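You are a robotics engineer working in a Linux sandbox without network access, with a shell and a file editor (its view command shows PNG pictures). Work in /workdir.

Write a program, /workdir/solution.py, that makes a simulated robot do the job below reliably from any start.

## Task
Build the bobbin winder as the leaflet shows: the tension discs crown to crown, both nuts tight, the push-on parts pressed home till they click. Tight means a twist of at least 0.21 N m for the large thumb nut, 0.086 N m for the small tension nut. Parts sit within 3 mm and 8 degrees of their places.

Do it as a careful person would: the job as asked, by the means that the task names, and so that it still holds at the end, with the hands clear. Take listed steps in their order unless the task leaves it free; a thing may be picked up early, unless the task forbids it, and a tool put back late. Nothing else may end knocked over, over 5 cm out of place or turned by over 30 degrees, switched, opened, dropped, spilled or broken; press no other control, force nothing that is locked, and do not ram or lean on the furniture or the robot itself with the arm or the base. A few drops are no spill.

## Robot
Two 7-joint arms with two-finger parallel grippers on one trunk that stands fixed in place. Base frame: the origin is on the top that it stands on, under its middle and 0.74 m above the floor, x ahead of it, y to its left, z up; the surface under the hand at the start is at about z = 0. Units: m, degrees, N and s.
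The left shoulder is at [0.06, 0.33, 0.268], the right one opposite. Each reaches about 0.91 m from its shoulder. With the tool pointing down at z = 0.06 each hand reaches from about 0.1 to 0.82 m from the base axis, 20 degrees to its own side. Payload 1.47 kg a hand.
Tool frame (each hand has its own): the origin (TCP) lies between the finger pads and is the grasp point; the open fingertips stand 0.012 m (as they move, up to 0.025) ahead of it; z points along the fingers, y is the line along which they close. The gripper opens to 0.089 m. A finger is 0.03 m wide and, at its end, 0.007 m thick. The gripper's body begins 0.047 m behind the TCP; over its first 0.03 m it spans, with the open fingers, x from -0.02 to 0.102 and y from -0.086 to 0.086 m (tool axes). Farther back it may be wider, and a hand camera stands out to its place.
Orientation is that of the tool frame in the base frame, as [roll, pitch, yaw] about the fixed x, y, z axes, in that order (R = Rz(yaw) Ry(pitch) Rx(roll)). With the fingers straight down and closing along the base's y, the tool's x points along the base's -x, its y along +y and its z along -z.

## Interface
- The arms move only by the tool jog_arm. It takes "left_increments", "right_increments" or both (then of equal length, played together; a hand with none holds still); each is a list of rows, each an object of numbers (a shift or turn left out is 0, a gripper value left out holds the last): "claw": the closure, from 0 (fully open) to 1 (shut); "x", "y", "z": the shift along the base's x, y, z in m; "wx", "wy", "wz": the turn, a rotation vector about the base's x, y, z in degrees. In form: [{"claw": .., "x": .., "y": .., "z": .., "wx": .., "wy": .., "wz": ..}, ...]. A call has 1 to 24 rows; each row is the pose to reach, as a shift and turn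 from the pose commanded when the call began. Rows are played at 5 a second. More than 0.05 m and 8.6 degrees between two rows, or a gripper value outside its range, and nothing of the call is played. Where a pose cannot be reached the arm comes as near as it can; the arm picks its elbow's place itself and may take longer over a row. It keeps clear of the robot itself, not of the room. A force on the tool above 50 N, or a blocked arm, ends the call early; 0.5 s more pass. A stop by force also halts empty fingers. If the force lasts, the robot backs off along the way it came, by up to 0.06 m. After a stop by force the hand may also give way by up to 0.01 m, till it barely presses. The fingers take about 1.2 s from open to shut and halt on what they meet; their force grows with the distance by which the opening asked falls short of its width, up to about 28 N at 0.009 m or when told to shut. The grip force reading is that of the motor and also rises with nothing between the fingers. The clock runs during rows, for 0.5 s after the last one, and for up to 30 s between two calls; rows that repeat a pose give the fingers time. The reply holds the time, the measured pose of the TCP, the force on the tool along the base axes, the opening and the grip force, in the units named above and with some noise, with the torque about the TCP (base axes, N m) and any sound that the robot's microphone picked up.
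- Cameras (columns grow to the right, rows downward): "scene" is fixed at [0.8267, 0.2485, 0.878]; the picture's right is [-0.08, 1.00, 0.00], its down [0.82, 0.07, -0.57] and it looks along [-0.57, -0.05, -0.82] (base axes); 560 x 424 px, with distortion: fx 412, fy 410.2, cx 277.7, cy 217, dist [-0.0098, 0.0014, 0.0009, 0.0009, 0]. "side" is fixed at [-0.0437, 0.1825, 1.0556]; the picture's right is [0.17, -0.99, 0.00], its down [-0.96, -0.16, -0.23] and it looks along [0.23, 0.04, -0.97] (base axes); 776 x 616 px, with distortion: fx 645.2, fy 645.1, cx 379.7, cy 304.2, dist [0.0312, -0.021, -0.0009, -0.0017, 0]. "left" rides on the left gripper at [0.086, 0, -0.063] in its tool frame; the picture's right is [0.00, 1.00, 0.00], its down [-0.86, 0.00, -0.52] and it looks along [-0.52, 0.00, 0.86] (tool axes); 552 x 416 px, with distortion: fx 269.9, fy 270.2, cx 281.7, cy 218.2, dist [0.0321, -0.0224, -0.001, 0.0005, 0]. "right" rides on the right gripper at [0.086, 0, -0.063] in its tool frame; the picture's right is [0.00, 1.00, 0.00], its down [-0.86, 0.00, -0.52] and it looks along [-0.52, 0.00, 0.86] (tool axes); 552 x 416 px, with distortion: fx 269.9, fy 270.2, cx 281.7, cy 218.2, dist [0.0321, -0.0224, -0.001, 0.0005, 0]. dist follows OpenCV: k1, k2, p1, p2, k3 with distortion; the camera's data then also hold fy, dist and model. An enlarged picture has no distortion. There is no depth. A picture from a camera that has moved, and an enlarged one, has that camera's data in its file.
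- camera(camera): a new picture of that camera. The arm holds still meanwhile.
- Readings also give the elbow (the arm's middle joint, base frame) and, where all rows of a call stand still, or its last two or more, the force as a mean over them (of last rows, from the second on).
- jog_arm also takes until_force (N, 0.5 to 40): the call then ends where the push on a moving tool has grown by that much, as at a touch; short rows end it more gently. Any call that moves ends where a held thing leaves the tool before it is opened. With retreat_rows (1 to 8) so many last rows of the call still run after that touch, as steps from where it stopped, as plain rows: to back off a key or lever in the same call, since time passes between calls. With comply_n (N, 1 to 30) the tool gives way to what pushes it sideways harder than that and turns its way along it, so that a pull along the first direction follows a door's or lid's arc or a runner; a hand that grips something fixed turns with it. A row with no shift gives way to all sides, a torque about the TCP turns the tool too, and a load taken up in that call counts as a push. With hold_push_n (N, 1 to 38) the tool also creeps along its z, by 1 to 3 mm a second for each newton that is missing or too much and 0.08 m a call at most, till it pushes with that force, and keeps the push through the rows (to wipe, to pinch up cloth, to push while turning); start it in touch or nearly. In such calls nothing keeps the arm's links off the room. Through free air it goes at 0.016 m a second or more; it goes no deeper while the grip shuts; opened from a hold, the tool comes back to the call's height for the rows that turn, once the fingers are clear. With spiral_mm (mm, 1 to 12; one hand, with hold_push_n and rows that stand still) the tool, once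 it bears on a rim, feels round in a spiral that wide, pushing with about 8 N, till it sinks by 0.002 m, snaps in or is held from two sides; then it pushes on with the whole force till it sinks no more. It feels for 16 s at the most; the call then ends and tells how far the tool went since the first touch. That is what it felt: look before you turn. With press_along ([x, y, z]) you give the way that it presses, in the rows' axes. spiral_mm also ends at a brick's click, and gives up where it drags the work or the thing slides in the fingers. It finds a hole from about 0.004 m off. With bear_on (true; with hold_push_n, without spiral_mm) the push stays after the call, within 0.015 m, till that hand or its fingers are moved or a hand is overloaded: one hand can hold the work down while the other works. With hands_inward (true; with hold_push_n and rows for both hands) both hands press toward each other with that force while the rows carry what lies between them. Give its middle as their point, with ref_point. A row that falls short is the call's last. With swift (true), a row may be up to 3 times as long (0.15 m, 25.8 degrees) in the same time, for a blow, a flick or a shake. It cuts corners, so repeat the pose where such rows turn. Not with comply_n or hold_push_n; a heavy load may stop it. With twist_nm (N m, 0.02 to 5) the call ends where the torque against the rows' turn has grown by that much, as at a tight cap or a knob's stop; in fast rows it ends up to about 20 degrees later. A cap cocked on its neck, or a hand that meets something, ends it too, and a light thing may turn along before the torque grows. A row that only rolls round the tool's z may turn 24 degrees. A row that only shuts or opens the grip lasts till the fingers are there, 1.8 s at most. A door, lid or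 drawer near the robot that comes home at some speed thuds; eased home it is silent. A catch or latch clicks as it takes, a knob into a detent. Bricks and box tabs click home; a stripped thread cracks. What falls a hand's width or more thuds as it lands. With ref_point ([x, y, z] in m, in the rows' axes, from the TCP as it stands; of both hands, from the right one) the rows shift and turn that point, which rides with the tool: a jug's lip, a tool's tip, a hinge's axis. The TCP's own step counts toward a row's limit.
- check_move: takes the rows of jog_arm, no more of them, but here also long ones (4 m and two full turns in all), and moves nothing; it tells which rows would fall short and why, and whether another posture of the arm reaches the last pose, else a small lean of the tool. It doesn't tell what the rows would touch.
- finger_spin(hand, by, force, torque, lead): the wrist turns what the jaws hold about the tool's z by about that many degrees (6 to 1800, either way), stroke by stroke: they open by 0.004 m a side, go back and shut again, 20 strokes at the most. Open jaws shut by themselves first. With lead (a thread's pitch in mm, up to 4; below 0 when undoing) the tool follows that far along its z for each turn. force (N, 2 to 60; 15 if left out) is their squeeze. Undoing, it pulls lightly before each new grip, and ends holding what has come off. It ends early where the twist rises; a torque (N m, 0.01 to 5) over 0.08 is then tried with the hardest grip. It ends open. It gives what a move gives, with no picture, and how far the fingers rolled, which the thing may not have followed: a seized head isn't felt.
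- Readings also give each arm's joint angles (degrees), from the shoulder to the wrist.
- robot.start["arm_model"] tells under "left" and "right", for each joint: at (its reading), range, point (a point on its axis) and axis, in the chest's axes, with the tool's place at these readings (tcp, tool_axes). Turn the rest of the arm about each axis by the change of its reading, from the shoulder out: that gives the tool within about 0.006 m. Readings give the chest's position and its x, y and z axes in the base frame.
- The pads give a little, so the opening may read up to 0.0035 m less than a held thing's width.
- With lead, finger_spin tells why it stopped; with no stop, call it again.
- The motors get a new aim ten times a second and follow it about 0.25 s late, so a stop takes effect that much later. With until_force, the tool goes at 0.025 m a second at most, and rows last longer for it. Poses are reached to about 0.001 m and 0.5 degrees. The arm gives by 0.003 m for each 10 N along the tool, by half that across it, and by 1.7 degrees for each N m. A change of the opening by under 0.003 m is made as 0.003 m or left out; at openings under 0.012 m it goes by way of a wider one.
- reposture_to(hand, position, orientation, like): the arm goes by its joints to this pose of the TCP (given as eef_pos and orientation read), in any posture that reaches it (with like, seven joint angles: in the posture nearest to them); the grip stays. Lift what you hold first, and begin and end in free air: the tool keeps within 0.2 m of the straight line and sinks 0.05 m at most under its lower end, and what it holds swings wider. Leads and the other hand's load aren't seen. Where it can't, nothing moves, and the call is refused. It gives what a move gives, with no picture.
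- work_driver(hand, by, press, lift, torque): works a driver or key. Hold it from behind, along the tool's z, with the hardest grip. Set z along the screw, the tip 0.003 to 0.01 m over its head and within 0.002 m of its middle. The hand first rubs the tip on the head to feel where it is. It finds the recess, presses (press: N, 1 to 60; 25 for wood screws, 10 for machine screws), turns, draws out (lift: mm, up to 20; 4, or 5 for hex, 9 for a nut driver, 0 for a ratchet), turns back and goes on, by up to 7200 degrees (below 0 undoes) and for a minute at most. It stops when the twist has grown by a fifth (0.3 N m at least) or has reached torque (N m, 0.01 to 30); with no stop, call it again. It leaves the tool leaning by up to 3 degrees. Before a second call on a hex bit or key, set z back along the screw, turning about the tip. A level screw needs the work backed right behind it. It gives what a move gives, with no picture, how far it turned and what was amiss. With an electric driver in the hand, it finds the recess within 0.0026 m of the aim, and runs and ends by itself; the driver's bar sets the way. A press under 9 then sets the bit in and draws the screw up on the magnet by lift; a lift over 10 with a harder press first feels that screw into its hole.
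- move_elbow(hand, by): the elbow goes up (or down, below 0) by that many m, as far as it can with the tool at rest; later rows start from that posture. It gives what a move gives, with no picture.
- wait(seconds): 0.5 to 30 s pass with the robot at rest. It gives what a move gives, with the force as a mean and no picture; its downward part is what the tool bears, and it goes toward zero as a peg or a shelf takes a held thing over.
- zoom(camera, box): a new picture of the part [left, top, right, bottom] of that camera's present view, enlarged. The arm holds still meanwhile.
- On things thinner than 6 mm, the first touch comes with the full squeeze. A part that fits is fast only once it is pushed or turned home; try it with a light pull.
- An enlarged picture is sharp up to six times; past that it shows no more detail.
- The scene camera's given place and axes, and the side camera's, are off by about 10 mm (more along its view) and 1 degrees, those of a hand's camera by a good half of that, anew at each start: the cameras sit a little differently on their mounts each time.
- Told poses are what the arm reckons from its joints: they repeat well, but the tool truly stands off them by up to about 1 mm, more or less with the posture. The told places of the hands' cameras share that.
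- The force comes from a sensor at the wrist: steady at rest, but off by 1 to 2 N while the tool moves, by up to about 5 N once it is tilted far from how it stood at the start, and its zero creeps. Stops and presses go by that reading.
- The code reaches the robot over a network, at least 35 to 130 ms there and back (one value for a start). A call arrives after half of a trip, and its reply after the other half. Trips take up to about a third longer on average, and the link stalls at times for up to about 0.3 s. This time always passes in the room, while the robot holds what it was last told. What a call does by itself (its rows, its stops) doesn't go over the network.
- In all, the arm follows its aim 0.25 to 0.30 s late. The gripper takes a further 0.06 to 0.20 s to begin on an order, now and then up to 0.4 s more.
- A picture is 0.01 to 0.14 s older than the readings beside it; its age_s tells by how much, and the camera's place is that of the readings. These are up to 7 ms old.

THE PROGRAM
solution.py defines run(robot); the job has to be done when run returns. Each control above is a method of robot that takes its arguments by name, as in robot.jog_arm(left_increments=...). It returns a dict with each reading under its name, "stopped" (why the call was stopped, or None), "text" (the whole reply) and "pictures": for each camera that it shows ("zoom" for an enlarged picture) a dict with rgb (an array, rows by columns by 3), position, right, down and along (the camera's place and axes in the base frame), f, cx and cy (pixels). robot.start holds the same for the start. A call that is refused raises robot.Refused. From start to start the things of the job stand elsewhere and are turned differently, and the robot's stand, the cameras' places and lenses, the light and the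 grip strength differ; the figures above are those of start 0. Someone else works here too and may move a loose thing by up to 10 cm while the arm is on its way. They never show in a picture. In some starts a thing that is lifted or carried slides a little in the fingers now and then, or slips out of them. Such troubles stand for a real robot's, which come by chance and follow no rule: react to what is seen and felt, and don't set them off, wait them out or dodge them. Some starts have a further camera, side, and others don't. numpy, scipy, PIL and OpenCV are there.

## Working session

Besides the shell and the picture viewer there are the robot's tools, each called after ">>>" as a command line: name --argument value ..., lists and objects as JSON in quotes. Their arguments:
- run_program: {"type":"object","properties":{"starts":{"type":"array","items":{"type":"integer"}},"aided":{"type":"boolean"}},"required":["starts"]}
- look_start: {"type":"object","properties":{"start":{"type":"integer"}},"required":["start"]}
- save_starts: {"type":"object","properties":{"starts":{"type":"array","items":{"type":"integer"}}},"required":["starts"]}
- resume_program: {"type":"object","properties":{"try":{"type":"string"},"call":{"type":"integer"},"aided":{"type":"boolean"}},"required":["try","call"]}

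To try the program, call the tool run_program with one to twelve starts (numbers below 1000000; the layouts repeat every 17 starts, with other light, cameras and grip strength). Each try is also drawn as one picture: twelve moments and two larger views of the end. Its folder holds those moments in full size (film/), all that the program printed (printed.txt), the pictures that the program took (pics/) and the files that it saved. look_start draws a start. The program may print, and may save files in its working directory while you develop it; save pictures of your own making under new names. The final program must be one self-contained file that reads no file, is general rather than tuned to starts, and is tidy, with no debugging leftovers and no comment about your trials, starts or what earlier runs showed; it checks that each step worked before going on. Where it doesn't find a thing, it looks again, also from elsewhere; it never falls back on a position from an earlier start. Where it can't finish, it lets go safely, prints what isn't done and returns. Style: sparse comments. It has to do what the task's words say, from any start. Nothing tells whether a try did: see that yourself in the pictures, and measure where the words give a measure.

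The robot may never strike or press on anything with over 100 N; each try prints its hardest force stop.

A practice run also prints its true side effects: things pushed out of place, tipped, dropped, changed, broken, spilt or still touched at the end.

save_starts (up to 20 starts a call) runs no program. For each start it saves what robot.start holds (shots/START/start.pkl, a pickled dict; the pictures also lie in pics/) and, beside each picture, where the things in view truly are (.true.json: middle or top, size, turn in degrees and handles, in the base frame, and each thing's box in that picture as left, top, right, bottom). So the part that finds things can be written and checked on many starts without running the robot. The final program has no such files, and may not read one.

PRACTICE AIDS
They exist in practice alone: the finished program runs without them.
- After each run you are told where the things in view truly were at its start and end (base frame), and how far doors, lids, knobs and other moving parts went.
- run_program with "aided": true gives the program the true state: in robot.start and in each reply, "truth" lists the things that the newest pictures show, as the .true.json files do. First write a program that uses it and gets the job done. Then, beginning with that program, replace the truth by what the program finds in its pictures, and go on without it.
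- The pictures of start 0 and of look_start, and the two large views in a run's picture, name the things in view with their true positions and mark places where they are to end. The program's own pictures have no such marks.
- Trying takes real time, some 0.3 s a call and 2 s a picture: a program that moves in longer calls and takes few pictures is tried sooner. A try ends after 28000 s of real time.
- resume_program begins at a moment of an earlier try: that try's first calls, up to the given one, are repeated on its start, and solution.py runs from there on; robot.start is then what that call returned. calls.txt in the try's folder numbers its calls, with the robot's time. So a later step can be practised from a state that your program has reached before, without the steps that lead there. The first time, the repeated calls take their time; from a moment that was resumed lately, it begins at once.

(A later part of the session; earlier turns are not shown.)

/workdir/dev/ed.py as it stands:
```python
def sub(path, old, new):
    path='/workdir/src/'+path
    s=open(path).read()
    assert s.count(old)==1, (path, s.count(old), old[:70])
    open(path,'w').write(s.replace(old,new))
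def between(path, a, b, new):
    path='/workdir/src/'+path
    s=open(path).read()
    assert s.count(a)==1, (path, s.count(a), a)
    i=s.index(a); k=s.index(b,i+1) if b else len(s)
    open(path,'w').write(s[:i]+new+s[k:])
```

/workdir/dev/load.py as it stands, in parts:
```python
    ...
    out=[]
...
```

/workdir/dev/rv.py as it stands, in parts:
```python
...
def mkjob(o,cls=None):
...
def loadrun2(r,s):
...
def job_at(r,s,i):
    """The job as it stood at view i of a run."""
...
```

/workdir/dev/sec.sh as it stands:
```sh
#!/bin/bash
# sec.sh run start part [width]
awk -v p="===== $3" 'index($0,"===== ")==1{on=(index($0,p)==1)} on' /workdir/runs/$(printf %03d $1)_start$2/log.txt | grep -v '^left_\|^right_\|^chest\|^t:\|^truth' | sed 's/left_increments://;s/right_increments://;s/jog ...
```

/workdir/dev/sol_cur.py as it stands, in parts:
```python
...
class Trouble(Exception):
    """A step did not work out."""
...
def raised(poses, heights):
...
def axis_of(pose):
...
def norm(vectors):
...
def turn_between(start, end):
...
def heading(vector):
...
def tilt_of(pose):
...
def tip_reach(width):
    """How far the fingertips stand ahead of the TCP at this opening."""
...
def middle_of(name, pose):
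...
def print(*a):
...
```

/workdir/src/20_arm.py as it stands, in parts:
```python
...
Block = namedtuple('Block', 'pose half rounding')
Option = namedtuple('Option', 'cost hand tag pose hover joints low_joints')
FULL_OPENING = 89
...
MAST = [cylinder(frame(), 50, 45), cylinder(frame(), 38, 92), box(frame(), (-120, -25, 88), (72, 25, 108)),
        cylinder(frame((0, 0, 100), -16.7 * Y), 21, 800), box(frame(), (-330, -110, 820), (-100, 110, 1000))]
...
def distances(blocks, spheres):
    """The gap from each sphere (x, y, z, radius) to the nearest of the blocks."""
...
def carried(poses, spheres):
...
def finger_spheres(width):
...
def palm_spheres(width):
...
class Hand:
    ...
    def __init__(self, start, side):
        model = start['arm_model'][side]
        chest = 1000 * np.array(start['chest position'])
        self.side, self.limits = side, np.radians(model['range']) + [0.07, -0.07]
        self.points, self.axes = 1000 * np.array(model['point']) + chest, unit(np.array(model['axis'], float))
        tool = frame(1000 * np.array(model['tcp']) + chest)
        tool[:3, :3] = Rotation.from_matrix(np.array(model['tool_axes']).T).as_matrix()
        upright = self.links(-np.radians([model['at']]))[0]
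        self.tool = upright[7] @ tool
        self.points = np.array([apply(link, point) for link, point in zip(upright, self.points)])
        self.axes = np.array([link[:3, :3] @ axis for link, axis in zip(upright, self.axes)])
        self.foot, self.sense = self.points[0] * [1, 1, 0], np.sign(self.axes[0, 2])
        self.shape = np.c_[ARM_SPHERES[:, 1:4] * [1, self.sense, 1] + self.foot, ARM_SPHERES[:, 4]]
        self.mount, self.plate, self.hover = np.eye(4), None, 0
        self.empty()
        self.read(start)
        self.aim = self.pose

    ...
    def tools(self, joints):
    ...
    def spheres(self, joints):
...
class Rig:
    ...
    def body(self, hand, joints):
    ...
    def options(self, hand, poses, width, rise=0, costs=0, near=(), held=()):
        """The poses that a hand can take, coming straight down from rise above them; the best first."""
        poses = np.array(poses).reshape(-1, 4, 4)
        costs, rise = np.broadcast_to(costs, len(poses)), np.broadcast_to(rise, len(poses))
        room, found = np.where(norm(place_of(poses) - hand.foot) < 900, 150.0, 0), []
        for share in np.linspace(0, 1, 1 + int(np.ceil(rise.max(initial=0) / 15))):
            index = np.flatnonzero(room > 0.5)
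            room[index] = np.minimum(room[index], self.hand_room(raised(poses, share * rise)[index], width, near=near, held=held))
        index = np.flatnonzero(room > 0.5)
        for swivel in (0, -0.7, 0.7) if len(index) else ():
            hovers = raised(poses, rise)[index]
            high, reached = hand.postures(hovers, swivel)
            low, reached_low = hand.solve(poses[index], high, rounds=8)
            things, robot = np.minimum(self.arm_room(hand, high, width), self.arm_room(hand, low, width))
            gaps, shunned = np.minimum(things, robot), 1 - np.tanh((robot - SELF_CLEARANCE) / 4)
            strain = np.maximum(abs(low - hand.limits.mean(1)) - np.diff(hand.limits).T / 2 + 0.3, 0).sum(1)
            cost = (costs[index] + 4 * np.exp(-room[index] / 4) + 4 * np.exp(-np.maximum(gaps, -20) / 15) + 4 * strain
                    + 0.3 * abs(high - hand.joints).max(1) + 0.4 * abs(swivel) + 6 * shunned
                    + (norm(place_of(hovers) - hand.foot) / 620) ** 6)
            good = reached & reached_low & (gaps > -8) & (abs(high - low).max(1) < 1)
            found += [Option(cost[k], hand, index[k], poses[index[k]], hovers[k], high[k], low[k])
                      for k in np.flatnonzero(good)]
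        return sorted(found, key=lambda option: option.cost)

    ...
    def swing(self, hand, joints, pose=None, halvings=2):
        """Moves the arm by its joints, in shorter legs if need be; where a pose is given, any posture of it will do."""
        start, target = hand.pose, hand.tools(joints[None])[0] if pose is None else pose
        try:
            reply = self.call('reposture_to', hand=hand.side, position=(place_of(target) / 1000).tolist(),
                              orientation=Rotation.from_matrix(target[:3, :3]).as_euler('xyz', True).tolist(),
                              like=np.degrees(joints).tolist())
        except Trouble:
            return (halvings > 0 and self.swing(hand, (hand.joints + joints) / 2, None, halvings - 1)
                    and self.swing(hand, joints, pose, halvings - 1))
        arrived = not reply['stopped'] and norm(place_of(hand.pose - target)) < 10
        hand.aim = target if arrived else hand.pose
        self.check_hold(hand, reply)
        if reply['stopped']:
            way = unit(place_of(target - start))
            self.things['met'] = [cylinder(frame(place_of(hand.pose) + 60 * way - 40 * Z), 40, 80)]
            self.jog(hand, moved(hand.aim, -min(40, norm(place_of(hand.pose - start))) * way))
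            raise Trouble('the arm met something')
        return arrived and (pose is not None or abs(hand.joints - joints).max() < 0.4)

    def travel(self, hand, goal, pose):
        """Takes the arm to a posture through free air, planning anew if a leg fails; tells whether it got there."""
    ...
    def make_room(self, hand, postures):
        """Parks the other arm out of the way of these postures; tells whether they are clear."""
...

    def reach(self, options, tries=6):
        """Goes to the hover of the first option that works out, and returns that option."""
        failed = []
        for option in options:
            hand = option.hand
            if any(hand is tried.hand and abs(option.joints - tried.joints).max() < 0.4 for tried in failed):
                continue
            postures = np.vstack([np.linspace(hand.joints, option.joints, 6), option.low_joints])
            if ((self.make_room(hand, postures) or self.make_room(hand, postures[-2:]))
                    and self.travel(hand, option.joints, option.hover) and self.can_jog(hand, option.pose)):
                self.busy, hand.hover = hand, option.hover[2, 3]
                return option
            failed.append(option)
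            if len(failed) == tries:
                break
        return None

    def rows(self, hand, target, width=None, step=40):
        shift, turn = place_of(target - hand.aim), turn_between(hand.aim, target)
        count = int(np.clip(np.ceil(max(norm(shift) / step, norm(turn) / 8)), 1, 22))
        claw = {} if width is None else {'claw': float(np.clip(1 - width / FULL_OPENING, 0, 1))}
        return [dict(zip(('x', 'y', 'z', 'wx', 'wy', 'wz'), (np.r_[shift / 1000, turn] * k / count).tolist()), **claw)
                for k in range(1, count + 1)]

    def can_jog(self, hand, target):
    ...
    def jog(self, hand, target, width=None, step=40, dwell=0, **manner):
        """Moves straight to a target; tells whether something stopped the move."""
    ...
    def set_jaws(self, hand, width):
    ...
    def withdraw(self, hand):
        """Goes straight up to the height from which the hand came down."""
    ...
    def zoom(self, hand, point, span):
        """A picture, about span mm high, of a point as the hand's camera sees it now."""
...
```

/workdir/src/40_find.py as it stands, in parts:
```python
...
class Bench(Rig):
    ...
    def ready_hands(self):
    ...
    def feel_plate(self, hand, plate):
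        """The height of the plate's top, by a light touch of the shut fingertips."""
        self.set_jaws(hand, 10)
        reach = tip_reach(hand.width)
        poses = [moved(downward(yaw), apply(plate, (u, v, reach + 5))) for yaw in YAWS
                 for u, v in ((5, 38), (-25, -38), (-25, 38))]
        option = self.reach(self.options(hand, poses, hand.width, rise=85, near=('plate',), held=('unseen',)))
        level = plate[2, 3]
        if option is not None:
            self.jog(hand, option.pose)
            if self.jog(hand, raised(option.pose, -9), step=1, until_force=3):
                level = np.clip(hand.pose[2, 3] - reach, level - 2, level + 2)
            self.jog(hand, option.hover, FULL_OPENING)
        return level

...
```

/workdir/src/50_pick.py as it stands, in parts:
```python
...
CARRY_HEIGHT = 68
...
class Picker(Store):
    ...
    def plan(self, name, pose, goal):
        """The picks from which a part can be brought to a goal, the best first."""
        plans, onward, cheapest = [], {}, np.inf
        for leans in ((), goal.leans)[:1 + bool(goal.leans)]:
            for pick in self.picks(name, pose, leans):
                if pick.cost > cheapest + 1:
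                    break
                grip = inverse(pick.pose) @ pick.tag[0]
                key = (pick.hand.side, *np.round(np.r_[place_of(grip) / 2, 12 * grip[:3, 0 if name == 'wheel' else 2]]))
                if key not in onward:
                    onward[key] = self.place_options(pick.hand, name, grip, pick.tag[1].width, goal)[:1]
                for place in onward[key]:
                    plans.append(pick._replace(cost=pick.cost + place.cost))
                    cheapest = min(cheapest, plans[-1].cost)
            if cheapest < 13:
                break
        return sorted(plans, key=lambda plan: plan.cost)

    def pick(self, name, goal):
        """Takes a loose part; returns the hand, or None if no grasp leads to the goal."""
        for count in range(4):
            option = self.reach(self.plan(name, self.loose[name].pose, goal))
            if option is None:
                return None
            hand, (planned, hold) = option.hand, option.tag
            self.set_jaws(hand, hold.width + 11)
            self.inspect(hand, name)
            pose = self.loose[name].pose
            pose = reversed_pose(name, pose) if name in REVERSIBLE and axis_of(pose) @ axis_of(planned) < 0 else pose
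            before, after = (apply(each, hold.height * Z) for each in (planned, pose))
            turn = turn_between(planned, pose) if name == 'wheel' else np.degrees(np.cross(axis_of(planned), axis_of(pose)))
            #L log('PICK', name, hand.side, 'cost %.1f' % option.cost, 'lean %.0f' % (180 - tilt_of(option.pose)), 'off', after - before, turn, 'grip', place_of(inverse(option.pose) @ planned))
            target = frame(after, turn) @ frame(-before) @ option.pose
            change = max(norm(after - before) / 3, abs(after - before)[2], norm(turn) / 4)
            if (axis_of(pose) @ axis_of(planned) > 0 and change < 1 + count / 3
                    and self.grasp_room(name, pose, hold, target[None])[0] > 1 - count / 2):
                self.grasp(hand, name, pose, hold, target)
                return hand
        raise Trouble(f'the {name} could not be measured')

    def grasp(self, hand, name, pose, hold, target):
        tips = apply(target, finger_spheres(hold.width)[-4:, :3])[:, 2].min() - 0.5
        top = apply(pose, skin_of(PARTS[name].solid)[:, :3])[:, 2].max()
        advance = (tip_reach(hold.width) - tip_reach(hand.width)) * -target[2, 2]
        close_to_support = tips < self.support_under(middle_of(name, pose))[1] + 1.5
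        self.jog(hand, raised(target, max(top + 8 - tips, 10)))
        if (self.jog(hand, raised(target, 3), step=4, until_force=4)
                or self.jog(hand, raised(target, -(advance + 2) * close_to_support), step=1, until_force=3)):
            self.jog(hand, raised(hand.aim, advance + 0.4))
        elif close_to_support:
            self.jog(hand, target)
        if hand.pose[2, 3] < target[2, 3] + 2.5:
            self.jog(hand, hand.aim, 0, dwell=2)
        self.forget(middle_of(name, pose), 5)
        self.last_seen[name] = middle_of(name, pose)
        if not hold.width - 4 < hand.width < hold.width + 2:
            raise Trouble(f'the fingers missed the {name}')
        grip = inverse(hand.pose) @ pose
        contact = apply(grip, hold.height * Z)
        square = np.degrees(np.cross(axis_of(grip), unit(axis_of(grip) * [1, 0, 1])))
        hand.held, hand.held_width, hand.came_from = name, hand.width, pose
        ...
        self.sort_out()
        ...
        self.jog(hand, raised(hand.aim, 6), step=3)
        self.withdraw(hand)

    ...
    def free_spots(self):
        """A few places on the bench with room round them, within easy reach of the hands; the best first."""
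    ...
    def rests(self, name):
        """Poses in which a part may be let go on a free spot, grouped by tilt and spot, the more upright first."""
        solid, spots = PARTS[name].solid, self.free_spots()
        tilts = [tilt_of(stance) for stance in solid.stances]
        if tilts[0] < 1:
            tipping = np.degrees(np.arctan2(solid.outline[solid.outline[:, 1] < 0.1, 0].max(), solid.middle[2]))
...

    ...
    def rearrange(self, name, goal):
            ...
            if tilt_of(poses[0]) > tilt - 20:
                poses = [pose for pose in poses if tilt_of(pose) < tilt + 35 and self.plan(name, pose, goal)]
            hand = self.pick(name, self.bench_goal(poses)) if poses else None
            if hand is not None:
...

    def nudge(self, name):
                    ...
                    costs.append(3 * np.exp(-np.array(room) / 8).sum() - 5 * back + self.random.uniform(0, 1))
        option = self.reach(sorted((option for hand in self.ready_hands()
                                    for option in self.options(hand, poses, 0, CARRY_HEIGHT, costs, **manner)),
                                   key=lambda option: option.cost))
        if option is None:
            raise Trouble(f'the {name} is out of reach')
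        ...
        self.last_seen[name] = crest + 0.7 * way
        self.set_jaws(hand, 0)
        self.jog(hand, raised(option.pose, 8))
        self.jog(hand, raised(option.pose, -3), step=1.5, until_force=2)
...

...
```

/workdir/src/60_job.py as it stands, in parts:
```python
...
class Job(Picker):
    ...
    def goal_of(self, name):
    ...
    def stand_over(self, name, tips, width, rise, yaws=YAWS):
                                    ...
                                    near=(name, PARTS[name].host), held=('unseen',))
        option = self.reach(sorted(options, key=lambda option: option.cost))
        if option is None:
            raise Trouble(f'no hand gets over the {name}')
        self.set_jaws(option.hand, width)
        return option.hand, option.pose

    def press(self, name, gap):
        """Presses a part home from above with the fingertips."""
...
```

```bash
cd /workdir && grep -v "wait sec\|  view\|ease h" runs/032_start28/log.txt | sed 's/left_increments://;s/right_increments://;s/jog_arm/jog/;s/  */ /g' | cut -c1-230 | head -40;  dev/sec.sh 31 55 "large nut" 200 | grep -v "^ ease\|^ view\|wait sec\|jog " | sed "s/reposture_to was refused: it found no way there; nothing moved//; s/'hand': //; s/'position': //; s/'orientation': //; s/reposture_to/rep/" | grep -v "\] rep" | uniq | awk '/REFUSED/{k=$4$5$6$7$8$9; if (seen[k]++) next} {print}' | head -50
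```

```text
picks 0 0.150882022
 [165.1] reposture_to hand:left like:[12, -22, 0, 162, 0, 40, -108] -> [346.4 271.1 99.5] w88.9 F [-0.1 -0.2 -0.6] dq 2.0 | 
 seen [339. 259. 8.] [('bush', 91, np.float64(0.91), 90, [339.3, 259.5, 8.0]), ('large nut', 23, np.float64(0.42), 90, [341.1, 256.9, 14.0])]
 [170.5] reposture_to hand:left like:[14, -25, 0, 163, 0, 43, -61] -> [338.4 263.7 108.5] w88.9 F [-0.1 -0.2 -0.4] dq 0.0 | 
NUDGE bush [340.29 255.56 15.67] [ 10.35 -38.64 0. ] cost 5.3
 [172.9] jog 2r:claw=1.00 -> [338.4 263.6 108.6] w0.0 F [ 0.1 -0.1 -0.6] | 
 [174.0] jog 2r:z=-60.00 -> [337.9 263.5 48. ] w0.0 F [-0.2 -0.4 -1.1] | 
 [176.3] jog 8r:z=-11.00 until_force:2 -> [338.1 263.4 39.4] w0.0 F [-0.2 -0.6 -0.3] stopped in row 8 (left hand): the force on the tool changed by as much as was asked; the c | 
 [179.8] jog 14r:x=10.35 y=-38.64 hold_push_n:4 -> [349.6 225.1 39.5] w0.0 F [-0.5 1.9 5. ] | 
 [180.9] jog 2r:z=8.00 -> [348.8 225.3 46.1] w0.0 F [ 0. -0.3 -0.8] | 
 [181.9] jog 2r:z=60.82 -> [348.9 224.9 106.8] w0.0 F [ 0.3 -0.6 -1. ] | 
 [183.6] reposture_to hand:left like:[30, -32, 0, 142, 0, 70, -75] -> [332.3 171.6 252.8] w0.0 F [ 0.3 -0.4 -0.8] dq 0.0 | 
 [185.9] jog 2r:claw=0.00 -> [332.4 171.6 252.6] w88.5 F [ 0.2 -0.4 -0.8] | 
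 seen [354. 209. 8.] [('bush', 84, np.float64(0.87), 90, [350.2, 221.1, 8.0])]
 [209.6] reposture_to hand:left like:[79, 16, -40, 130, -17, 75, 151] -> [353.8 208. 97.7] w88.5 F [-1.4 -1. -2.1] dq 3.0 | 
 [211.6] jog 2r:claw=0.70 -> [353.9 207.9 97.7] w27.0 F [-1.3 -0.9 -2.4] | 
 seen [350. 221. 8.] [('bush', 74, np.float64(0.97), 90, [350.3, 220.5, 8.0]), ('large nut', 53, np.float64(0.57), 90, [352.1, 217.8, 14.0]), ('spindle', 21, np.float64(0.42), 100, [337.8, 218.8, 10.6])]
PICK bush left cost 10.4 lean 45 off [ 0.1 -0.53 -0. ] [0. 0. 0.31] grip [ 3.02 0. 32.99]
 [214.4] jog 2r:x=0.14 y=-0.52 z=-44.91 wx=0.00 wy=0.00 wz=0.31 -> [354.2 207.7 52.3] w27.0 F [-1. -1.2 -2.4] | 
 [216.3] jog 6r:z=-20.09 until_force:4 -> [353.7 207.8 32. ] w27.0 F [-0.5 -0.8 -2.8] | 
 [218.3] jog 6r:z=-5.12 until_force:3 -> [354.2 207.4 28.4] w27.0 F [-1.1 -1.1 -2.1] stopped in row 6 (left hand): the force on the tool changed by as much as was asked; the c | 
 [219.2] jog 1r:z=0.52 -> [354.2 207.4 28.4] w27.0 F [-1.2 -1.1 -2.4] | 
 [220.8] jog 3r:claw=1.00 -> [354.1 207.4 28.8] w16.0 F [-0.6 -1.1 -1.2] | 
GRIP bush rest [ 0.33 0.19 0.01 0.05 -0.01 -1.17] 0.60
 [223.4] jog 3r:z=6.00 -> [353.5 207.8 34.6] w16.0 F [-0.6 -0.8 -2.9] | 
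 [224.5] jog 2r:z=62.27 -> [353. 207.9 97.5] w16.0 F [-1.4 -1.2 -3.1] | 
 [225.9] reposture_to hand:left like:[76, 12, -37, 129, -19, 80, 152] -> [353.2 208. 122.7] w16.0 F [-1.1 -1.5 -2.8] dq 0.0 | 
 [229.8] reposture_to hand:left like:[-19, -12, 0, 154, 29, 77, 24] -> [274.9 288.4 122.9] w16.0 F [ 0.7 1.2 -0.4] dq 0.0 | 
 [230.8] reposture_to hand:left like:[-18, -10, 0, 154, 29, 75, 23] -> [274.6 288. 109.7] w16.0 F [ 0.7 1. -0.3] dq 0.0 | 
 likely [-0.01 0.01 -0. 0. -0.01 -0.1 ] 0.67 free [-2.21 -0.06 -0.19 -0.06 0.23 0.52] 0.91
GRIP bush [-0.01 0.01 -0. 0. -0.01 -0.1 ] 0.67
HOME bush [-0.14 -0.02] 0.72 70
 [234.4] jog 1r:x=0.99 y=-0.21 z=-21.30 wx=-0.02 wy=-0.07 -> [275.3 288.3 88.6] w16.0 F [ 1. 0.9 -0.3] | 
 [235.4] jog 2r:x=0.02 z=-2.00 -> [275.7 288.9 86.6] w16.0 F [ 0.6 0.7 -0.3] | 
 [236.5] jog 2r:x=-0.23 y=-0.33 z=-2.00 -> [274.9 288.2 84.9] w16.0 F [ 0.7 0.8 -0.2] | 
 [237.6] jog 2r:x=0.17 y=0.03 z=-2.00 wx=0.00 wy=0.00 wz=-0.00 -> [275.1 288.2 82.5] w16.0 F [ 0.4 1. -0.4] | 
 [238.6] jog 2r:x=0.06 y=0.06 z=-2.00 wx=-0.00 wy=-0.00 wz=0.00 -> [275.1 288.5 80.6] w16.0 F [ 0.6 0.9 -0.1] | 
 [239.7] jog 2r:x=0.05 y=-0.12 z=-2.00 wx=0.00 wy=0.00 wz=-0.00 -> [275.3 288.3 78.6] w16.0 F [ 0.6 1.7 -0.9] | 
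 [241.4] jog 8r:y=0.10 z=-31.23 wx=-0.00 wy=-0.00 wz=0.00 until_force:4 -> [275.3 288.3 65.1] w16.0 F [ 0.5 1.2 -0.2] stopped in row 5 (left hand): the force on the tool changed by as much as was asked; the c | 
 [242.4] jog 2r:x=-0.05 y=0.08 z=-2.00 wx=0.00 wy=0.00 wz=-0.00 -> [275.4 288.4 63. ] w16.0 F [ 0.2 1.1 -0.4] | 
===== large nut 788.4 174.050160077
 REFUSED rep {'left', '[0.195, 0.096, 0.42]', '[180.0, 0.0, 30.0]', 'like': '[129.268, -52.239, -32.524, 114.761, -26.973, 110.407, 127.87]'} reposture_to w
 REFUSED rep {'right', '[-0.028, 0.276, 0.097]', '[-180.0, 0.0, -106.418]', 'like': '[98.242, 35.188, -0.0, 89.919, 0.005, 54.9, -155.338]'} reposture_to wa
 REFUSED rep {'right', '[-0.042, 0.264, 0.094]', '[179.875, -2.366, -119.271]', 'like': '[73.141, 39.934, 33.652, 89.852, -22.544, 59.176, -127.894]'} repos
 REFUSED rep {'right', '[-0.032, 0.262, 0.099]', '[180.0, 18.0, -105.0]', 'like': '[63.776, 31.227, 40.09, 110.1, -47.255, 36.655, -121.622]'} reposture_to 
 seen [-28. 276. 8.] [('large nut', 71, np.float64(0.68), 0, [-29.9, 276.3, 8.4])]
 REFUSED rep {'right', '[-0.03, 0.276, 0.097]', '[180.0, -0.0, -104.072]', 'like': '[98.432, 35.263, -0.0, 89.796, 0.005, 54.949, -157.495]'} reposture_to w
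 REFUSED rep {'right', '[-0.027, 0.259, 0.09]', '[-174.431, 5.45, -119.853]', 'like': '[83.716, 34.281, 20.75, 95.398, -24.047, 54.125, -124.248]'} repostur
 REFUSED rep {'right', '[-0.031, 0.268, 0.098]', '[-176.234, 4.933, -115.762]', 'like': '[71.855, 38.422, 36.102, 93.139, -33.259, 57.204, -123.673]'} repos
 REFUSED rep {'right', '[-0.033, 0.263, 0.096]', '[180.0, 12.0, -104.072]', 'like': '[64.917, 33.932, 40.097, 105.006, -39.305, 42.794, -129.893]'} repostur
 REFUSED rep {'right', '[-0.031, 0.265, 0.097]', '[-177.965, 9.54, -112.862]', 'like': '[69.308, 35.166, 37.098, 100.153, -37.002, 49.347, -122.846]'} repos
 REFUSED rep {'right', '[-0.033, 0.264, 0.102]', '[179.898, 11.938, -104.072]', 'like': '[98.226, 26.263, 1.949, 106.859, -9.468, 36.29, -148.922]'} repostu
 REFUSED rep {'right', '[-0.035, 0.258, 0.087]', '[-178.972, 10.382, -103.389]', 'like': '[72.608, 31.966, 31.298, 105.303, -32.302, 41.597, -134.396]'} rep
 REFUSED rep {'right', '[-0.034, 0.259, 0.089]', '[-179.27, 10.791, -103.615]', 'like': '[93.826, 27.763, 7.049, 106.659, -13.768, 36.89, -146.122]'} repost
 REFUSED rep {'right', '[-0.166, 0.297, 0.176]', '[162.023, 15.813, -101.561]', 'like': '[76.195, 32.038, 37.508, 97.999, -17.661, 34.153, -142.655]'} repos
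 REFUSED rep {'right', '[-0.038, 0.259, 0.088]', '[-179.789, 10.665, -103.675]', 'like': '[70.108, 32.816, 34.398, 105.203, -34.302, 41.697, -132.846]'} rep
 REFUSED rep {'right', '[-0.036, 0.259, 0.089]', '[-179.392, 10.616, -103.497]', 'like': '[70.358, 32.716, 33.998, 105.053, -34.202, 41.997, -133.196]'} rep
 REFUSED rep {'right', '[-0.123, 0.289, 0.156]', '[175.592, 15.995, -95.626]', 'like': '[90.802, 27.987, 18.688, 98.407, -16.546, 39.347, -147.402]'} repost
 REFUSED rep {'right', '[-0.047, 0.261, 0.09]', '[-179.697, 10.603, -102.352]', 'like': '[78.758, 30.816, 25.298, 104.753, -26.852, 40.047, -138.146]'} repo
 REFUSED rep {'right', '[-0.052, 0.264, 0.096]', '[179.848, 11.077, -101.892]', 'like': '[85.679, 29.258, 17.899, 104.626, -20.626, 38.673, -142.273]'} repo
 REFUSED rep {'right', '[-0.046, 0.267, 0.101]', '[179.564, 12.021, -102.8]', 'like': '[96.326, 27.263, 5.249, 105.759, -11.468, 36.39, -147.872]'} repostur
 REFUSED rep {'right', '[-0.052, 0.268, 0.104]', '[179.305, 12.128, -102.218]', 'like': '[94.463, 27.481, 7.875, 105.08, -12.984, 36.895, -147.086]'} repost
PRINT MISHAP 916.3 the large nut is out of reach
 REFUSED rep {'right', '[-0.039, 0.275, 0.1]', '[-179.92, 6.106, -103.452]', 'like': '[95.516, 31.481, 5.25, 97.098, -7.247, 46.175, -151.898]'} reposture_t
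 REFUSED rep {'right', '[-0.047, 0.273, 0.103]', '[179.688, 9.21, -102.69]', 'like': '[94.058, 29.591, 7.875, 100.749, -10.874, 41.787, -149.099]'} repostur
 REFUSED rep {'right', '[-0.054, 0.269, 0.089]', '[-179.473, 4.951, -101.451]', 'like': '[80.355, 35.172, 25.302, 96.439, -22.359, 48.754, -143.073]'} repos
 REFUSED rep {'right', '[-0.058, 0.268, 0.095]', '[-179.927, 8.343, -101.212]', 'like': '[86.478, 31.436, 17.901, 100.42, -18.429, 43.077, -144.687]'} repos
 REFUSED rep {'right', '[-0.034, 0.262, 0.099]', '[180.0, 18.0, -105.0]', 'like': '[64.028, 31.313, 40.09, 109.964, -47.323, 36.783, -121.393]'} reposture_t
 REFUSED rep {'right', '[-0.043, 0.262, 0.092]', '[-179.222, 13.63, -103.193]', 'like': '[78.314, 29.506, 25.295, 107.182, -30.912, 37.092, -133.847]'} repo
 REFUSED rep {'right', '[-0.049, 0.265, 0.097]', '[-179.787, 12.584, -102.436]', 'like': '[85.457, 28.603, 17.897, 105.791, -22.706, 37.246, -140.073]'} rep
 seen [-30. 276. 8.] [('large nut', 79, np.float64(0.73), 0, [-29.7, 276.3, 8.4])]
 REFUSED rep {'right', '[-0.03, 0.276, 0.122]', '[180.0, -0.0, -105.709]', 'like': '[98.414, 33.379, -0.0, 88.514, 0.006, 58.114, -155.876]'} reposture_to w
 REFUSED rep {'right', '[-0.025, 0.261, 0.102]', '[-174.038, 5.905, -120.851]', 'like': '[83.857, 33.439, 20.8, 94.607, -23.997, 55.807, -123.438]'} repostu
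 REFUSED rep {'right', '[-0.03, 0.276, 0.097]', '[180.0, -0.0, -105.709]', 'like': '[98.414, 35.239, -0.0, 89.835, 0.006, 54.934, -155.876]'} reposture_to w
 REFUSED rep {'right', '[-0.027, 0.261, 0.09]', '[-175.108, 3.164, -117.039]', 'like': '[86.957, 34.369, 16.25, 93.917, -18.347, 54.717, -131.388]'} repostu
 REFUSED rep {'right', '[-0.032, 0.267, 0.094]', '[-176.441, 3.006, -113.73]', 'like': '[73.99, 38.36, 33.052, 92.309, -29.404, 57.345, -128.414]'} repostur
 REFUSED rep {'right', '[-0.031, 0.263, 0.095]', '[-175.333, 4.979, -117.881]', 'like': '[76.945, 36.23, 29.526, 94.204, -29.002, 55.973, -123.507]'} repost
 REFUSED rep {'right', '[-0.033, 0.263, 0.096]', '[180.0, 12.0, -105.709]', 'like': '[65.103, 34.017, 40.097, 104.801, -39.623, 43.206, -127.969]'} repostur
 REFUSED rep {'right', '[-0.031, 0.263, 0.095]', '[-178.731, 10.548, -109.871]', 'like': '[68.551, 34.058, 36.949, 102.7, -37.261, 46.053, -125.335]'} repos
 REFUSED rep {'right', '[-0.033, 0.264, 0.102]', '[179.93, 12.013, -105.652]', 'like': '[98.327, 26.354, 1.999, 106.715, -10.121, 36.487, -146.721]'} repost
 REFUSED rep {'right', '[-0.034, 0.264, 0.101]', '[-179.951, 11.986, -105.636]', 'like': '[98.427, 26.554, 1.999, 106.615, -10.321, 36.487, -146.471]'} repo
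 REFUSED rep {'right', '[-0.034, 0.264, 0.1]', '[-179.979, 11.973, -105.692]', 'like': '[98.327, 26.604, 2.049, 106.615, -10.321, 36.437, -146.471]'} repost
 REFUSED rep {'right', '[-0.033, 0.263, 0.1]', '[179.932, 11.926, -105.845]', 'like': '[98.327, 26.604, 1.999, 106.715, -10.171, 36.337, -146.471]'} repostu
 REFUSED rep {'right', '[-0.034, 0.264, 0.103]', '[-179.915, 11.924, -105.715]', 'like': '[64.651, 33.658, 40.949, 104.4, -39.261, 44.253, -128.235]'} repos
 REFUSED rep {'right', '[-0.033, 0.264, 0.103]', '[-179.936, 11.986, -105.643]', 'like': '[98.377, 26.354, 1.999, 106.615, -10.271, 36.687, -146.571]'} repo
 REFUSED rep {'right', '[-0.034, 0.264, 0.1]', '[-179.882, 11.86, -105.69]', 'like': '[98.427, 26.654, 1.999, 106.515, -10.321, 36.637, -146.421]'} repostur
PRINT MISHAP 1011.8 the large nut is out of reach
 REFUSED rep {'right', '[-0.028, 0.272, 0.101]', '[-179.314, 6.036, -106.132]', 'like': '[97.557, 30.769, 2.0, 97.967, -5.847, 46.267, -150.738]'} reposture
 REFUSED rep {'right', '[-0.03, 0.269, 0.103]', '[-179.4, 8.995, -105.965]', 'like': '[97.128, 28.535, 3.0, 102.034, -8.774, 41.933, -148.169]'} reposture_t
 REFUSED rep {'right', '[-0.044, 0.263, 0.084]', '[-178.276, 4.341, -103.817]', 'like': '[82.39, 34.46, 22.052, 97.309, -20.954, 48.845, -141.914]'} repostu
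```

```bash
cd /workdir/dev; cat > /tmp/e3.py <<'E'
from ed import *
sub('20_arm.py', "'cost hand tag pose hover joints low_joints'", "'cost hand tag width pose hover joints low_joints'")
sub('20_arm.py', "Option(cost[k], hand, index[k], poses", "Option(cost[k], hand, index[k], width, poses")
between('20_arm.py', "    def reach(self", "    def rows(", '''    def reach(self, options):
        """Goes to the hover of the best option that works out, sets empty jaws for it, and returns that option."""
        failed = []
        for option in sorted(options, key=lambda option: option.cost):
            hand = option.hand
            alike = sum(2 if abs(option.joints - tried.joints).max() < 0.4 else norm(turn_between(option.pose, tried.pose)) < 14
                        for tried in failed if tried.hand is hand)
            if alike > 1 or len(failed) > 5:
                continue
            if not hand.held and hand.width > option.width + 2:
                self.set_jaws(hand, option.width)
            postures = np.vstack([np.linspace(hand.joints, option.joints, 6), option.low_joints])
            if ((self.make_room(hand, postures) or self.make_room(hand, postures[-2:]))
                    and self.travel(hand, option.joints, option.hover) and self.can_jog(hand, option.pose)):
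                self.busy, hand.hover = hand, option.hover[2, 3]
                if not hand.held and hand.width < option.width - 2:
                    self.set_jaws(hand, option.width)
                return option
            failed.append(option)
        return None

''')
sub('40_find.py', """        option = self.reach(sorted(options, key=lambda option: option.cost))
        if option is None:
            return None, None
        if option.hand.width < FULL_OPENING - 5:
            self.set_jaws(option.hand, FULL_OPENING)
        return option.hand, self.zoom(option.hand, point, span)
""", """        option = self.reach(options)
        return (None, None) if option is None else (option.hand, self.zoom(option.hand, point, span))
""")
sub('40_find.py', """        self.set_jaws(hand, 10)
        reach = tip_reach(hand.width)
""", """        reach = tip_reach(10)
""")
sub('40_find.py', "self.options(hand, poses, hand.width, rise=85", "self.options(hand, poses, 10, rise=85")
sub('40_find.py', "self.jog(hand, option.hover, FULL_OPENING)", "self.withdraw(hand)")
sub('50_pick.py', """            self.set_jaws(hand, hold.width + 11)
            self.inspect""", """            self.inspect""")
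sub('50_pick.py', """        option = self.reach(sorted((option for hand in self.ready_hands()
                                    for option in self.options(hand, poses, 0, CARRY_HEIGHT, costs, **manner)),
                                   key=lambda option: option.cost))
""", """        option = self.reach([option for hand in self.ready_hands()
                             for option in self.options(hand, poses, 0, CARRY_HEIGHT, costs, **manner)])
""")
sub('50_pick.py', """        self.set_jaws(hand, 0)
        self.jog(hand, raised(option.pose, 8))""", """        self.jog(hand, raised(option.pose, 8))""")
sub('50_pick.py', """the best first."\""
        plans, onward""", """with their whole cost."\""
        plans, onward""")
sub('50_pick.py', "        return sorted(plans, key=lambda plan: plan.cost)", "        return plans")
sub('60_job.py', """        option = self.reach(sorted(options, key=lambda option: option.cost))
        if option is None:
            raise Trouble(f'no hand gets over the {name}')
        self.set_jaws(option.hand, width)
""", """        option = self.reach(options)
        if option is None:
            raise Trouble(f'no hand gets over the {name}')
""")
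E
PYTHONPATH=. python3 /tmp/e3.py; cd ..; F='s/reposture_to was refused: it found no way there; nothing moved//; s/.hand.: //; s/.position.: //; s/.orientation.: //; s/reposture_to/rep/'; dev/sec.sh 31 55 wheel 170 | grep -v "^ ease\|^ view\|wait sec\|jog " | sed "$F" | awk '/PICK wheel/{on=1} on' | awk '/REFUSED/{k=$4$5$6$7$8$9; if (seen[k]++) next} {print}' | head -42;  dev/sec.sh 31 38 "guide post" 170 | grep -v "^ ease\|^ view\|wait sec\|jog " | sed "$F" | awk '/REFUSED/{k=$4$5$6$7$8$9; if (seen[k]++) next} {print}' | head -40
```

```text
PICK wheel right cost 9.1 lean 0 off [-0.28 0.41 0. ] [ 0. -0. -45.22] grip [ 0. 0. 36.35]
 [447.4] rep hand:right like:[69, 14, 0, 121, 0, 45, 70] -> [236.9 132.7 104.2] w42.4 F [-0.3 0.1 -0.3] dq 0.0 | 
 seen [237. 133. 6.] [('wheel', 760, np.float64(0.9), 0, [236.8, 132.4, 5.5])]
 crank False [-107.42 0.1 -0.01] (0.7789282501808366, 58.13185608623121)
PICK wheel right cost 8.9 lean 0 off [ 0.25 -0.15 -0.01] [-0. -0.01 -0.11] grip [ 0. -0. 36.35]
GRIP wheel rest [-0.39 0.01 -0.27 -0.11 -0.06 0.06] 0.82
 [461.1] rep hand:left like:[84, -52, -33, 115, -27, 110, 128] -> [321.2 260.4 419.8] w28.0 F [-0.4 0.3 0.3] dq 2.0 | 
 REFUSED rep {'right', '[0.116, 0.217, 0.141]', '[-179.889, 0.143, -100.869]', 'like': '[49.02, 25.317, 40.106, 105.187, -19.4
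 [464.5] rep hand:right like:[59, 20, 21, 113, -10, 51, -46] -> [173.9 175.4 109.7] w31.6 F [ 0.1 0.2 -3. ] dq 2.0 | 
 [466.6] rep hand:right like:[53, 23, 31, 109, -15, 53, -104] -> [144.3 195.8 121.7] w31.6 F [-0.2 0.3 -3. ] dq 3.0 | 
 [468.8] rep hand:right like:[64, 3, 0, 131, 0, 46, -135] -> [253.8 68.3 129.3] w31.6 F [-0.3 0.3 -3.1] dq 5.0 | 
 [469.7] rep hand:right like:[64, 6, 0, 133, 0, 42, -135] -> [253.7 68.4 104.1] w31.6 F [-0.2 0.3 -2.9] dq 6.0 | 
PRINT MISHAP 476.4 the wheel cannot be put on as it was held
 [479.4] rep hand:right like:[71, -10, 0, 124, 0, 66, -109] -> [195.9 69.6 253.5] w51.2 F [-0.4 0.4 -0.3] dq 3.0 | 
 seen [190. -36. 20.] []
 seen [261. 61. 8.] [('wheel', 800, np.float64(0.92), 0, [254.9, 68.7, 5.5])]
 seen [209. -16. 20.] []
 [490.5] rep hand:right like:[64, 6, 0, 132, 0, 42, -11] -> [255.2 69.1 104.3] w88.8 F [-0.3 0.2 -0.3] dq 3.0 | 
 seen [255. 69. 6.] [('wheel', 773, np.float64(0.91), 0, [254.6, 69.1, 5.5])]
 crank False [-34.22 -0.12 -0.01] (0.9262196628089451, 58.13185608623121)
PICK wheel right cost 7.9 lean 0 off [-0.33 0.4 -0. ] [ 0. -0. 124.32] grip [ 0. 0. 36.35]
 [502.5] rep hand:right like:[64, 6, 0, 132, 0, 42, -136] -> [254.5 69.2 104. ] w42.4 F [-0.3 0.3 -0.5] dq 4.0 | 
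 seen [255. 69. 6.] [('wheel', 763, np.float64(0.9), 0, [254.8, 69.0, 5.5])]
 crank False [151.15 0.13 -0.01] (0.6469196611822162, 58.13185608623121)
PICK wheel right cost 8.9 lean 0 off [ 0.17 -0.1 -0.01] [-0.01 0.01 0.13] grip [ 0. 0. 36.35]
GRIP wheel rest [-0.24 -0.01 -0.23 0.11 0.04 -0.01] 0.83
 REFUSED rep {'right', '[0.116, 0.218, 0.142]', '[179.885, -0.052, -100.385]', 'like': '[49.041, 25.594, 40.106, 104.668, -19.
 [516.3] rep hand:right like:[53, 16, 23, 118, -10, 49, -149] -> [189.1 147.6 112. ] w31.6 F [-0.4 0.1 -3.2] dq 2.0 | 
 [517.6] rep hand:right like:[50, 21, 33, 111, -15, 53, -155] -> [152.4 184.6 124.3] w31.6 F [-0.3 0.3 -2.9] dq 2.0 | 
 [519.6] rep hand:right like:[64, 3, 0, 131, 0, 46, -121] -> [255. 68.7 130. ] w31.6 F [-0.4 0.1 -3. ] dq 4.0 | 
 [520.6] rep hand:right like:[64, 6, 0, 132, 0, 42, -121] -> [254.7 68.6 104. ] w31.6 F [-0.4 0.4 -2.9] dq 4.0 | 
PRINT MISHAP 527.3 the wheel cannot be put on as it was held
 [530.4] rep hand:right like:[71, -10, 0, 124, 0, 66, -109] -> [195.8 69. 252.7] w51.2 F [-0.6 0.2 -0.4] dq 2.0 | 
 seen [189. -37. 20.] []
 seen [260. 78. 8.] [('wheel', 790, np.float64(0.92), 0, [254.4, 68.5, 5.5])]
 seen [208. -17. 20.] []
 seen [313. 95. 8.] [('spool pin', 87, np.float64(0.62), 95, [334.3, 72.1, 7.7])]
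 [541.4] rep hand:right like:[24, 7, 40, 132, -7, 42, -167] -> [255. 68.6 104.3] w88.8 F [ 0.1 0.2 -0.1] dq 0.0 | 
 seen [254. 68. 6.] [('wheel', 770, np.float64(0.91), 0, [254.5, 69.1, 5.5])]
 crank False [128.53 0.07 -0.01] (0.7488684752877697, 58.13185608623121)
PICK wheel right cost 7.6 lean 0 off [ 0.04 0.63 -0. ] [ -0.01 -0. -59.97] grip [ 0. 0. 36.35]
 [551.7] rep hand:right like:[64, 6, 0, 132, 0, 42, -116] -> [254.7 69.7 104.8] w43.2 F [-0.3 0.2 -0.6] dq 4.0 | 
===== guide post 1610.0 205.41927253
 [1614.8] rep hand:right like:[72, -21, 11, 154, -10, 43, 79] -> [128.8 5.2 142.2] w28.8 F [-0.3 -0.4 0.1] dq 2.0 | 
 [1616.4] rep hand:right like:[88, -36, 4, 169, -1, 62, 119] -> [ 67.5 -143.3 102.4] w28.8 F [-0.2 0. 0.5] dq 3.0 | 
 [1617.9] rep hand:right like:[121, -39, 0, 173, 0, 46, 151] -> [ -57.3 -131.7 97.5] w28.8 F [ 0.2 -0.1 0.7] dq 2.0 | 
 seen [ -46. -138. 7.] [('guide post', 79, np.float64(0.78), 90, [-45.9, -138.5, 7.0])]
 [1652.8] rep hand:right like:[151, -51, -40, 174, -37, 55, 97] -> [ -49.2 -142.5 93.8] w88.8 F [ 0. -0.2 0.3] dq 5.0 | 
 seen [ -46. -138. 7.] [('guide post', 72, np.float64(0.73), 90, [-46.1, -138.2, 7.0])]
PICK guide post right cost 9.8 lean 0 off [-0.17 0.26 -0. ] [-0. 0. 0.06] grip [-18. -0. 18.96]
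GRIP guide post rest [ 0.16 -0.03 -0.01 0.01 -0.17 0.32] 0.56
REARRANGE guide post 89.99981394350986 -> 89.99999999999201 [238.18 53.11 7. ]
 [1668.5] rep hand:right like:[154, -58, -20, 143, -16, 93, 93] -> [ -48.1 -141.9 312.9] w14.0 F [-0.1 0.1 -0.2] dq 7.0 | 
 [1671.8] rep hand:right like:[64, -8, 0, 111, 0, 76, 19] -> [250.8 65.5 313.9] w14.0 F [0.1 0.3 0.3] dq 1.0 | 
 [1673.3] rep hand:right like:[64, 6, 0, 134, 0, 40, 19] -> [250.2 65.7 93.1] w14.0 F [-0.4 -0.1 0.5] dq 2.0 | 
 [1683.0] rep hand:right like:[72, -4, 0, 118, 0, 67, -78] -> [203.5 98.9 252.5] w25.6 F [ 0.2 0. -0.1] dq 10.0 | 
 seen [191. -34. 20.] [('spool pin', 94, np.float64(0.69), 0, [190.2, -40.3, 35.1])]
 seen [268. 79. 8.] [('guide post', 83, np.float64(0.76), 90, [255.9, 67.7, 7.0])]
 seen [ 326. -182. 8.] []
 seen [209. -15. 20.] []
 seen [209. -94. 20.] [('spool pin', 90, np.float64(0.72), 0, [190.2, -40.3, 35.1])]
 seen [193. -88. 20.] []
 seen [87. 7. 8.] []
 seen [233. -42. 8.] []
 [1720.3] rep hand:right like:[64, 6, 0, 134, 0, 40, 19] -> [252.4 63.2 93. ] w88.8 F [0.1 0.1 0.4] dq 7.0 | 
 seen [256. 68. 7.] [('guide post', 64, np.float64(0.68), 90, [255.7, 67.6, 7.0])]
PICK guide post right cost 8.2 lean 0 off [-0.2 -0.03 -0. ] [ 0. -0. -0.1] grip [-18. 0. 18.96]
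GRIP guide post rest [ 0.37 -0.09 -0.01 0. -0.15 0.3 ] 0.59
REARRANGE guide post 90.00001730858112 -> 89.99999999999201 [238.13 153.11 7. ]
 [1736.2] rep hand:right like:[69, 21, 0, 113, 0, 46, 24] -> [251.7 165.3 94.4] w13.6 F [0.1 0.4 0.2] dq 2.0 | 
 [1746.1] rep hand:right like:[15, -56, 0, 142, 0, 94, 90] -> [ 253.3 -278.2 329.2] w26.0 F [-0.3 0. 0.3] dq 2.0 | 
 [1747.6] rep hand:left like:[52, -42, 0, 148, 0, 74, -68] -> [224.7 118.2 252.6] w20.9 F [-0.7 0. -0.3] dq 0.0 | 
 seen [245. 153. 8.] [('guide post', 82, np.float64(0.73), 90, [256.9, 166.5, 7.0])]
 seen [172. 188. 20.] []
 [1782.4] rep hand:left like:[37, -30, 0, 169, 0, 41, -98] -> [264.6 175. 93.3] w88.3 F [-0.8 0.2 0.1] dq 1.0 | 
 seen [257. 166. 7.] [('guide post', 88, np.float64(0.78), 90, [257.1, 166.3, 7.0])]
PICK guide post left cost 8.2 lean 0 off [ 0.2 -0.17 0. ] [-0. 0. 0.06] grip [35. 0. 18.96]
GRIP guide post rest [ 0.06 -0.08 -0.01 -0. -0.11 -1.02] 0.78
REARRANGE guide post 89.99979256452443 -> 89.99999999999201 [238.18 53.11 7. ]
 [1798.0] rep hand:left like:[51, -15, 0, 157, 0, 37, -85] -> [263.4 78.7 94.2] w13.6 F [-0.9 0.3 -0.3] dq 1.0 | 
 [1806.4] rep hand:left like:[62, -37, 0, 145, 0, 72, -118] -> [197. 70.1 253. ] w25.6 F [-0.3 0. 0. ] dq 1.0 | 
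 seen [189. -36. 20.] [('spool pin', 89, np.float64(0.65), 0, [190.2, -39.9, 35.1])]
```

```bash
cd /workdir/dev && grep -n "view .* at \[25[67]\. *\(68\|166\)" ../runs/031_start38/log.txt | head; cat > t_gp.py <<'E'
from rv import *
o,j,h=job_at(31,38,int(sys.argv[1]))
name='guide post'; pose=j.loose[name].pose; print(middle_of(name,pose),heading(axis_of(pose)))
goal=j.goal_of(name)
t=time.process_time(); P=j.plan(name,pose,goal); print(len(P),sorted(round(p.cost,1) for p in P)[:5],time.process_time()-t)
for p in sorted(P,key=lambda p:p.cost)[:3]: print(p.hand.side,round(180-tilt_of(p.pose)),p.tag[1],np.degrees(p.joints).round())
print(j.free_spots())
for poses in j.rests(name):
    t=time.process_time()
    print(tilt_of(poses[0]),middle_of(name,poses[0]),[round(min([p.cost for p in j.plan(name,q,goal)],default=99)) for q in poses],round(time.process_time()-t))
E
V=$(grep "view .* at \[256\. *68" ../runs/031_start38/log.txt | head -1 | awk '{print $2}'); OMP_NUM_THREADS=1 python3 t_gp.py $V
```

```text
1608:  view 163 right at [256.  68.   7.] 68.2
1617:  view 164 right at [256.  68.   7.] 64.0
1639:  view 168 left at [257. 166.   7.] 68.2
1648:  view 169 left at [257. 166.   7.] 64.0
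[255.9   67.67   7.  ] 44.88682525778252
0 [] 5.83492162
[array([254.69, 169.67,   0.  ]), array([-25.3 , 149.54,   0.  ]), array([ 254.89, -250.33,    0.  ])]
89.99999999999201 [254.69 169.67   7.  ] [99, 16, 9, 14, 99, 8, 8, 15] 40
89.99999999999201 [-25.3  149.54   7.  ] [99, 31, 18, 9, 9, 14, 99, 12] 31
89.99999999999201 [ 254.89 -250.33    7.  ] [9, 8, 7, 9, 27, 33, 9, 8] 36
179.99999999999696 [254.69 169.67  18.57] [99, 99, 99, 99, 99, 99, 99, 99] 81
179.99999999999696 [-25.3  149.54  18.57] [99, 99, 99, 99, 99, 99, 99, 99] 74
179.99999999999696 [ 254.89 -250.33   18.57] [99, 99, 99, 99, 99, 99, 99, 99] 76
```

```bash
cd /workdir/dev && cat > /tmp/e4.py <<'E'
from ed import *
sub('50_pick.py', "        tilts = [tilt_of(stance) for stance in solid.stances]\n", "        tilts = [tilt for tilt in map(tilt_of, solid.stances) if tilt < 135]\n")
sub('50_pick.py', """                poses = [pose for pose in poses if tilt_of(pose) < tilt + 35 and self.plan(name, pose, goal)]
""", """                plans = [self.plan(name, pose, goal) if tilt_of(pose) < tilt + 35 else [] for pose in poses]
                costs = [min((pick.cost for pick in plan), default=np.inf) for plan in plans]
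                poses = [pose for pose, cost in zip(poses, costs) if cost < min(*costs, 20) + 2.5]
""")
sub('20_arm.py', "self.mount, self.plate, self.hover = np.eye(4), None, 0", "self.mount, self.plate, self.hover, self.balked = np.eye(4), None, 0, []")
sub('20_arm.py', """            cost = (costs[index] + 4 *""", """            balked = sum((abs(hovers - pose)[:, :3] < (0.2, 0.2, 0.2, 15)).all((1, 2)) for pose in hand.balked)
            cost = (costs[index] + 3 * balked + 4 *""")
sub('20_arm.py', """            failed.append(option)
""", """            failed.append(option)
            hand.balked.append(option.hover)
""")
E
PYTHONPATH=. python3 /tmp/e4.py; grep -m3 "REFUSED.*0.116, 0.217, 0.141" ../runs/031_start55/log.txt | cut -c1-260; grep "\] reposture.*-> \[11[56]\.. *21[678]\.. *14[012]" ../runs/031_start{21,38,55}/log.txt | cut -c1-160;  cat > t_g2.py <<'E'
from rv import *
o=loadrun2(31,55); j=mkjob(o,Job); L,R=j.hands
def show(ql,qr,w):
    L.joints=np.radians(ql); q=np.radians(qr)[None]
    A=np.concatenate([R.spheres(q)[0],carried(R.tools(q),np.vstack([palm_spheres(w),finger_spheres(w)[::7]]))[0]]); B=j.body(L,L.joints)[0]
    G=norm(A[:,None,:3]-B[None,:,:3])-A[:,None,3]-B[None,:,3]
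    print([(int(a),int(b),int(G[a,b])) for a,b in zip(*np.unravel_index(np.argsort(G.ravel())[:6],G.shape))], 'mast', distances(MAST,A[5:]).min().round(), distances(MAST,A[5:]).argmin()+5)
show([84,-52,-33,115,-27,110,128],[49.02,25.317,40.106,105.187,-19.4,56,-160],31.6)
E
python3 t_g2.py
```

```text
  REFUSED reposture_to {'hand': 'right', 'position': '[0.116, 0.217, 0.141]', 'orientation': '[-179.889, 0.143, -100.869]', 'like': '[49.02, 25.317, 40.106, 105.187, -19.471, 56.369, -161.778]'} reposture_to was refused: it found no way there; nothing moved
  REFUSED reposture_to {'hand': 'right', 'position': '[0.116, 0.217, 0.141]', 'orientation': '[-179.889, 0.143, -100.869]', 'like': '[49.02, 25.317, 40.106, 105.187, -19.471, 56.369, -161.778]'} reposture_to was refused: it found no way there; nothing moved
  REFUSED reposture_to {'hand': 'right', 'position': '[0.116, 0.217, 0.141]', 'orientation': '[-179.889, 0.143, -100.869]', 'like': '[49.02, 25.317, 40.106, 105.187, -19.471, 56.369, -161.778]'} reposture_to was refused: it found no way there; nothing moved
../runs/031_start21/log.txt:  [425.1] reposture_to hand:right like:[119, 26, -40, 105, 19, 57, 171] -> [115.9 216.8 141.5] w31.7 F [-0.6  0.3 -2.4] dq 1.0  | 
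../runs/031_start38/log.txt:  [420.4] reposture_to hand:right like:[49, 25, 40, 105, -19, 56, -159] -> [115.5 216.7 141.4] w32.1 F [-0.1 -0.3 -2.4] dq 2.0  | 
../runs/031_start55/log.txt:  [565.7] reposture_to hand:right like:[49, 26, 40, 105, -20, 57, -158] -> [115.8 217.5 140.9] w32.0 F [-0.2  0.3 -3.2] dq 1.0  | 
[(48, 4, 20), (34, 4, 21), (47, 3, 24), (47, 4, 25), (48, 3, 27), (33, 3, 30)] mast 100.0 5
```

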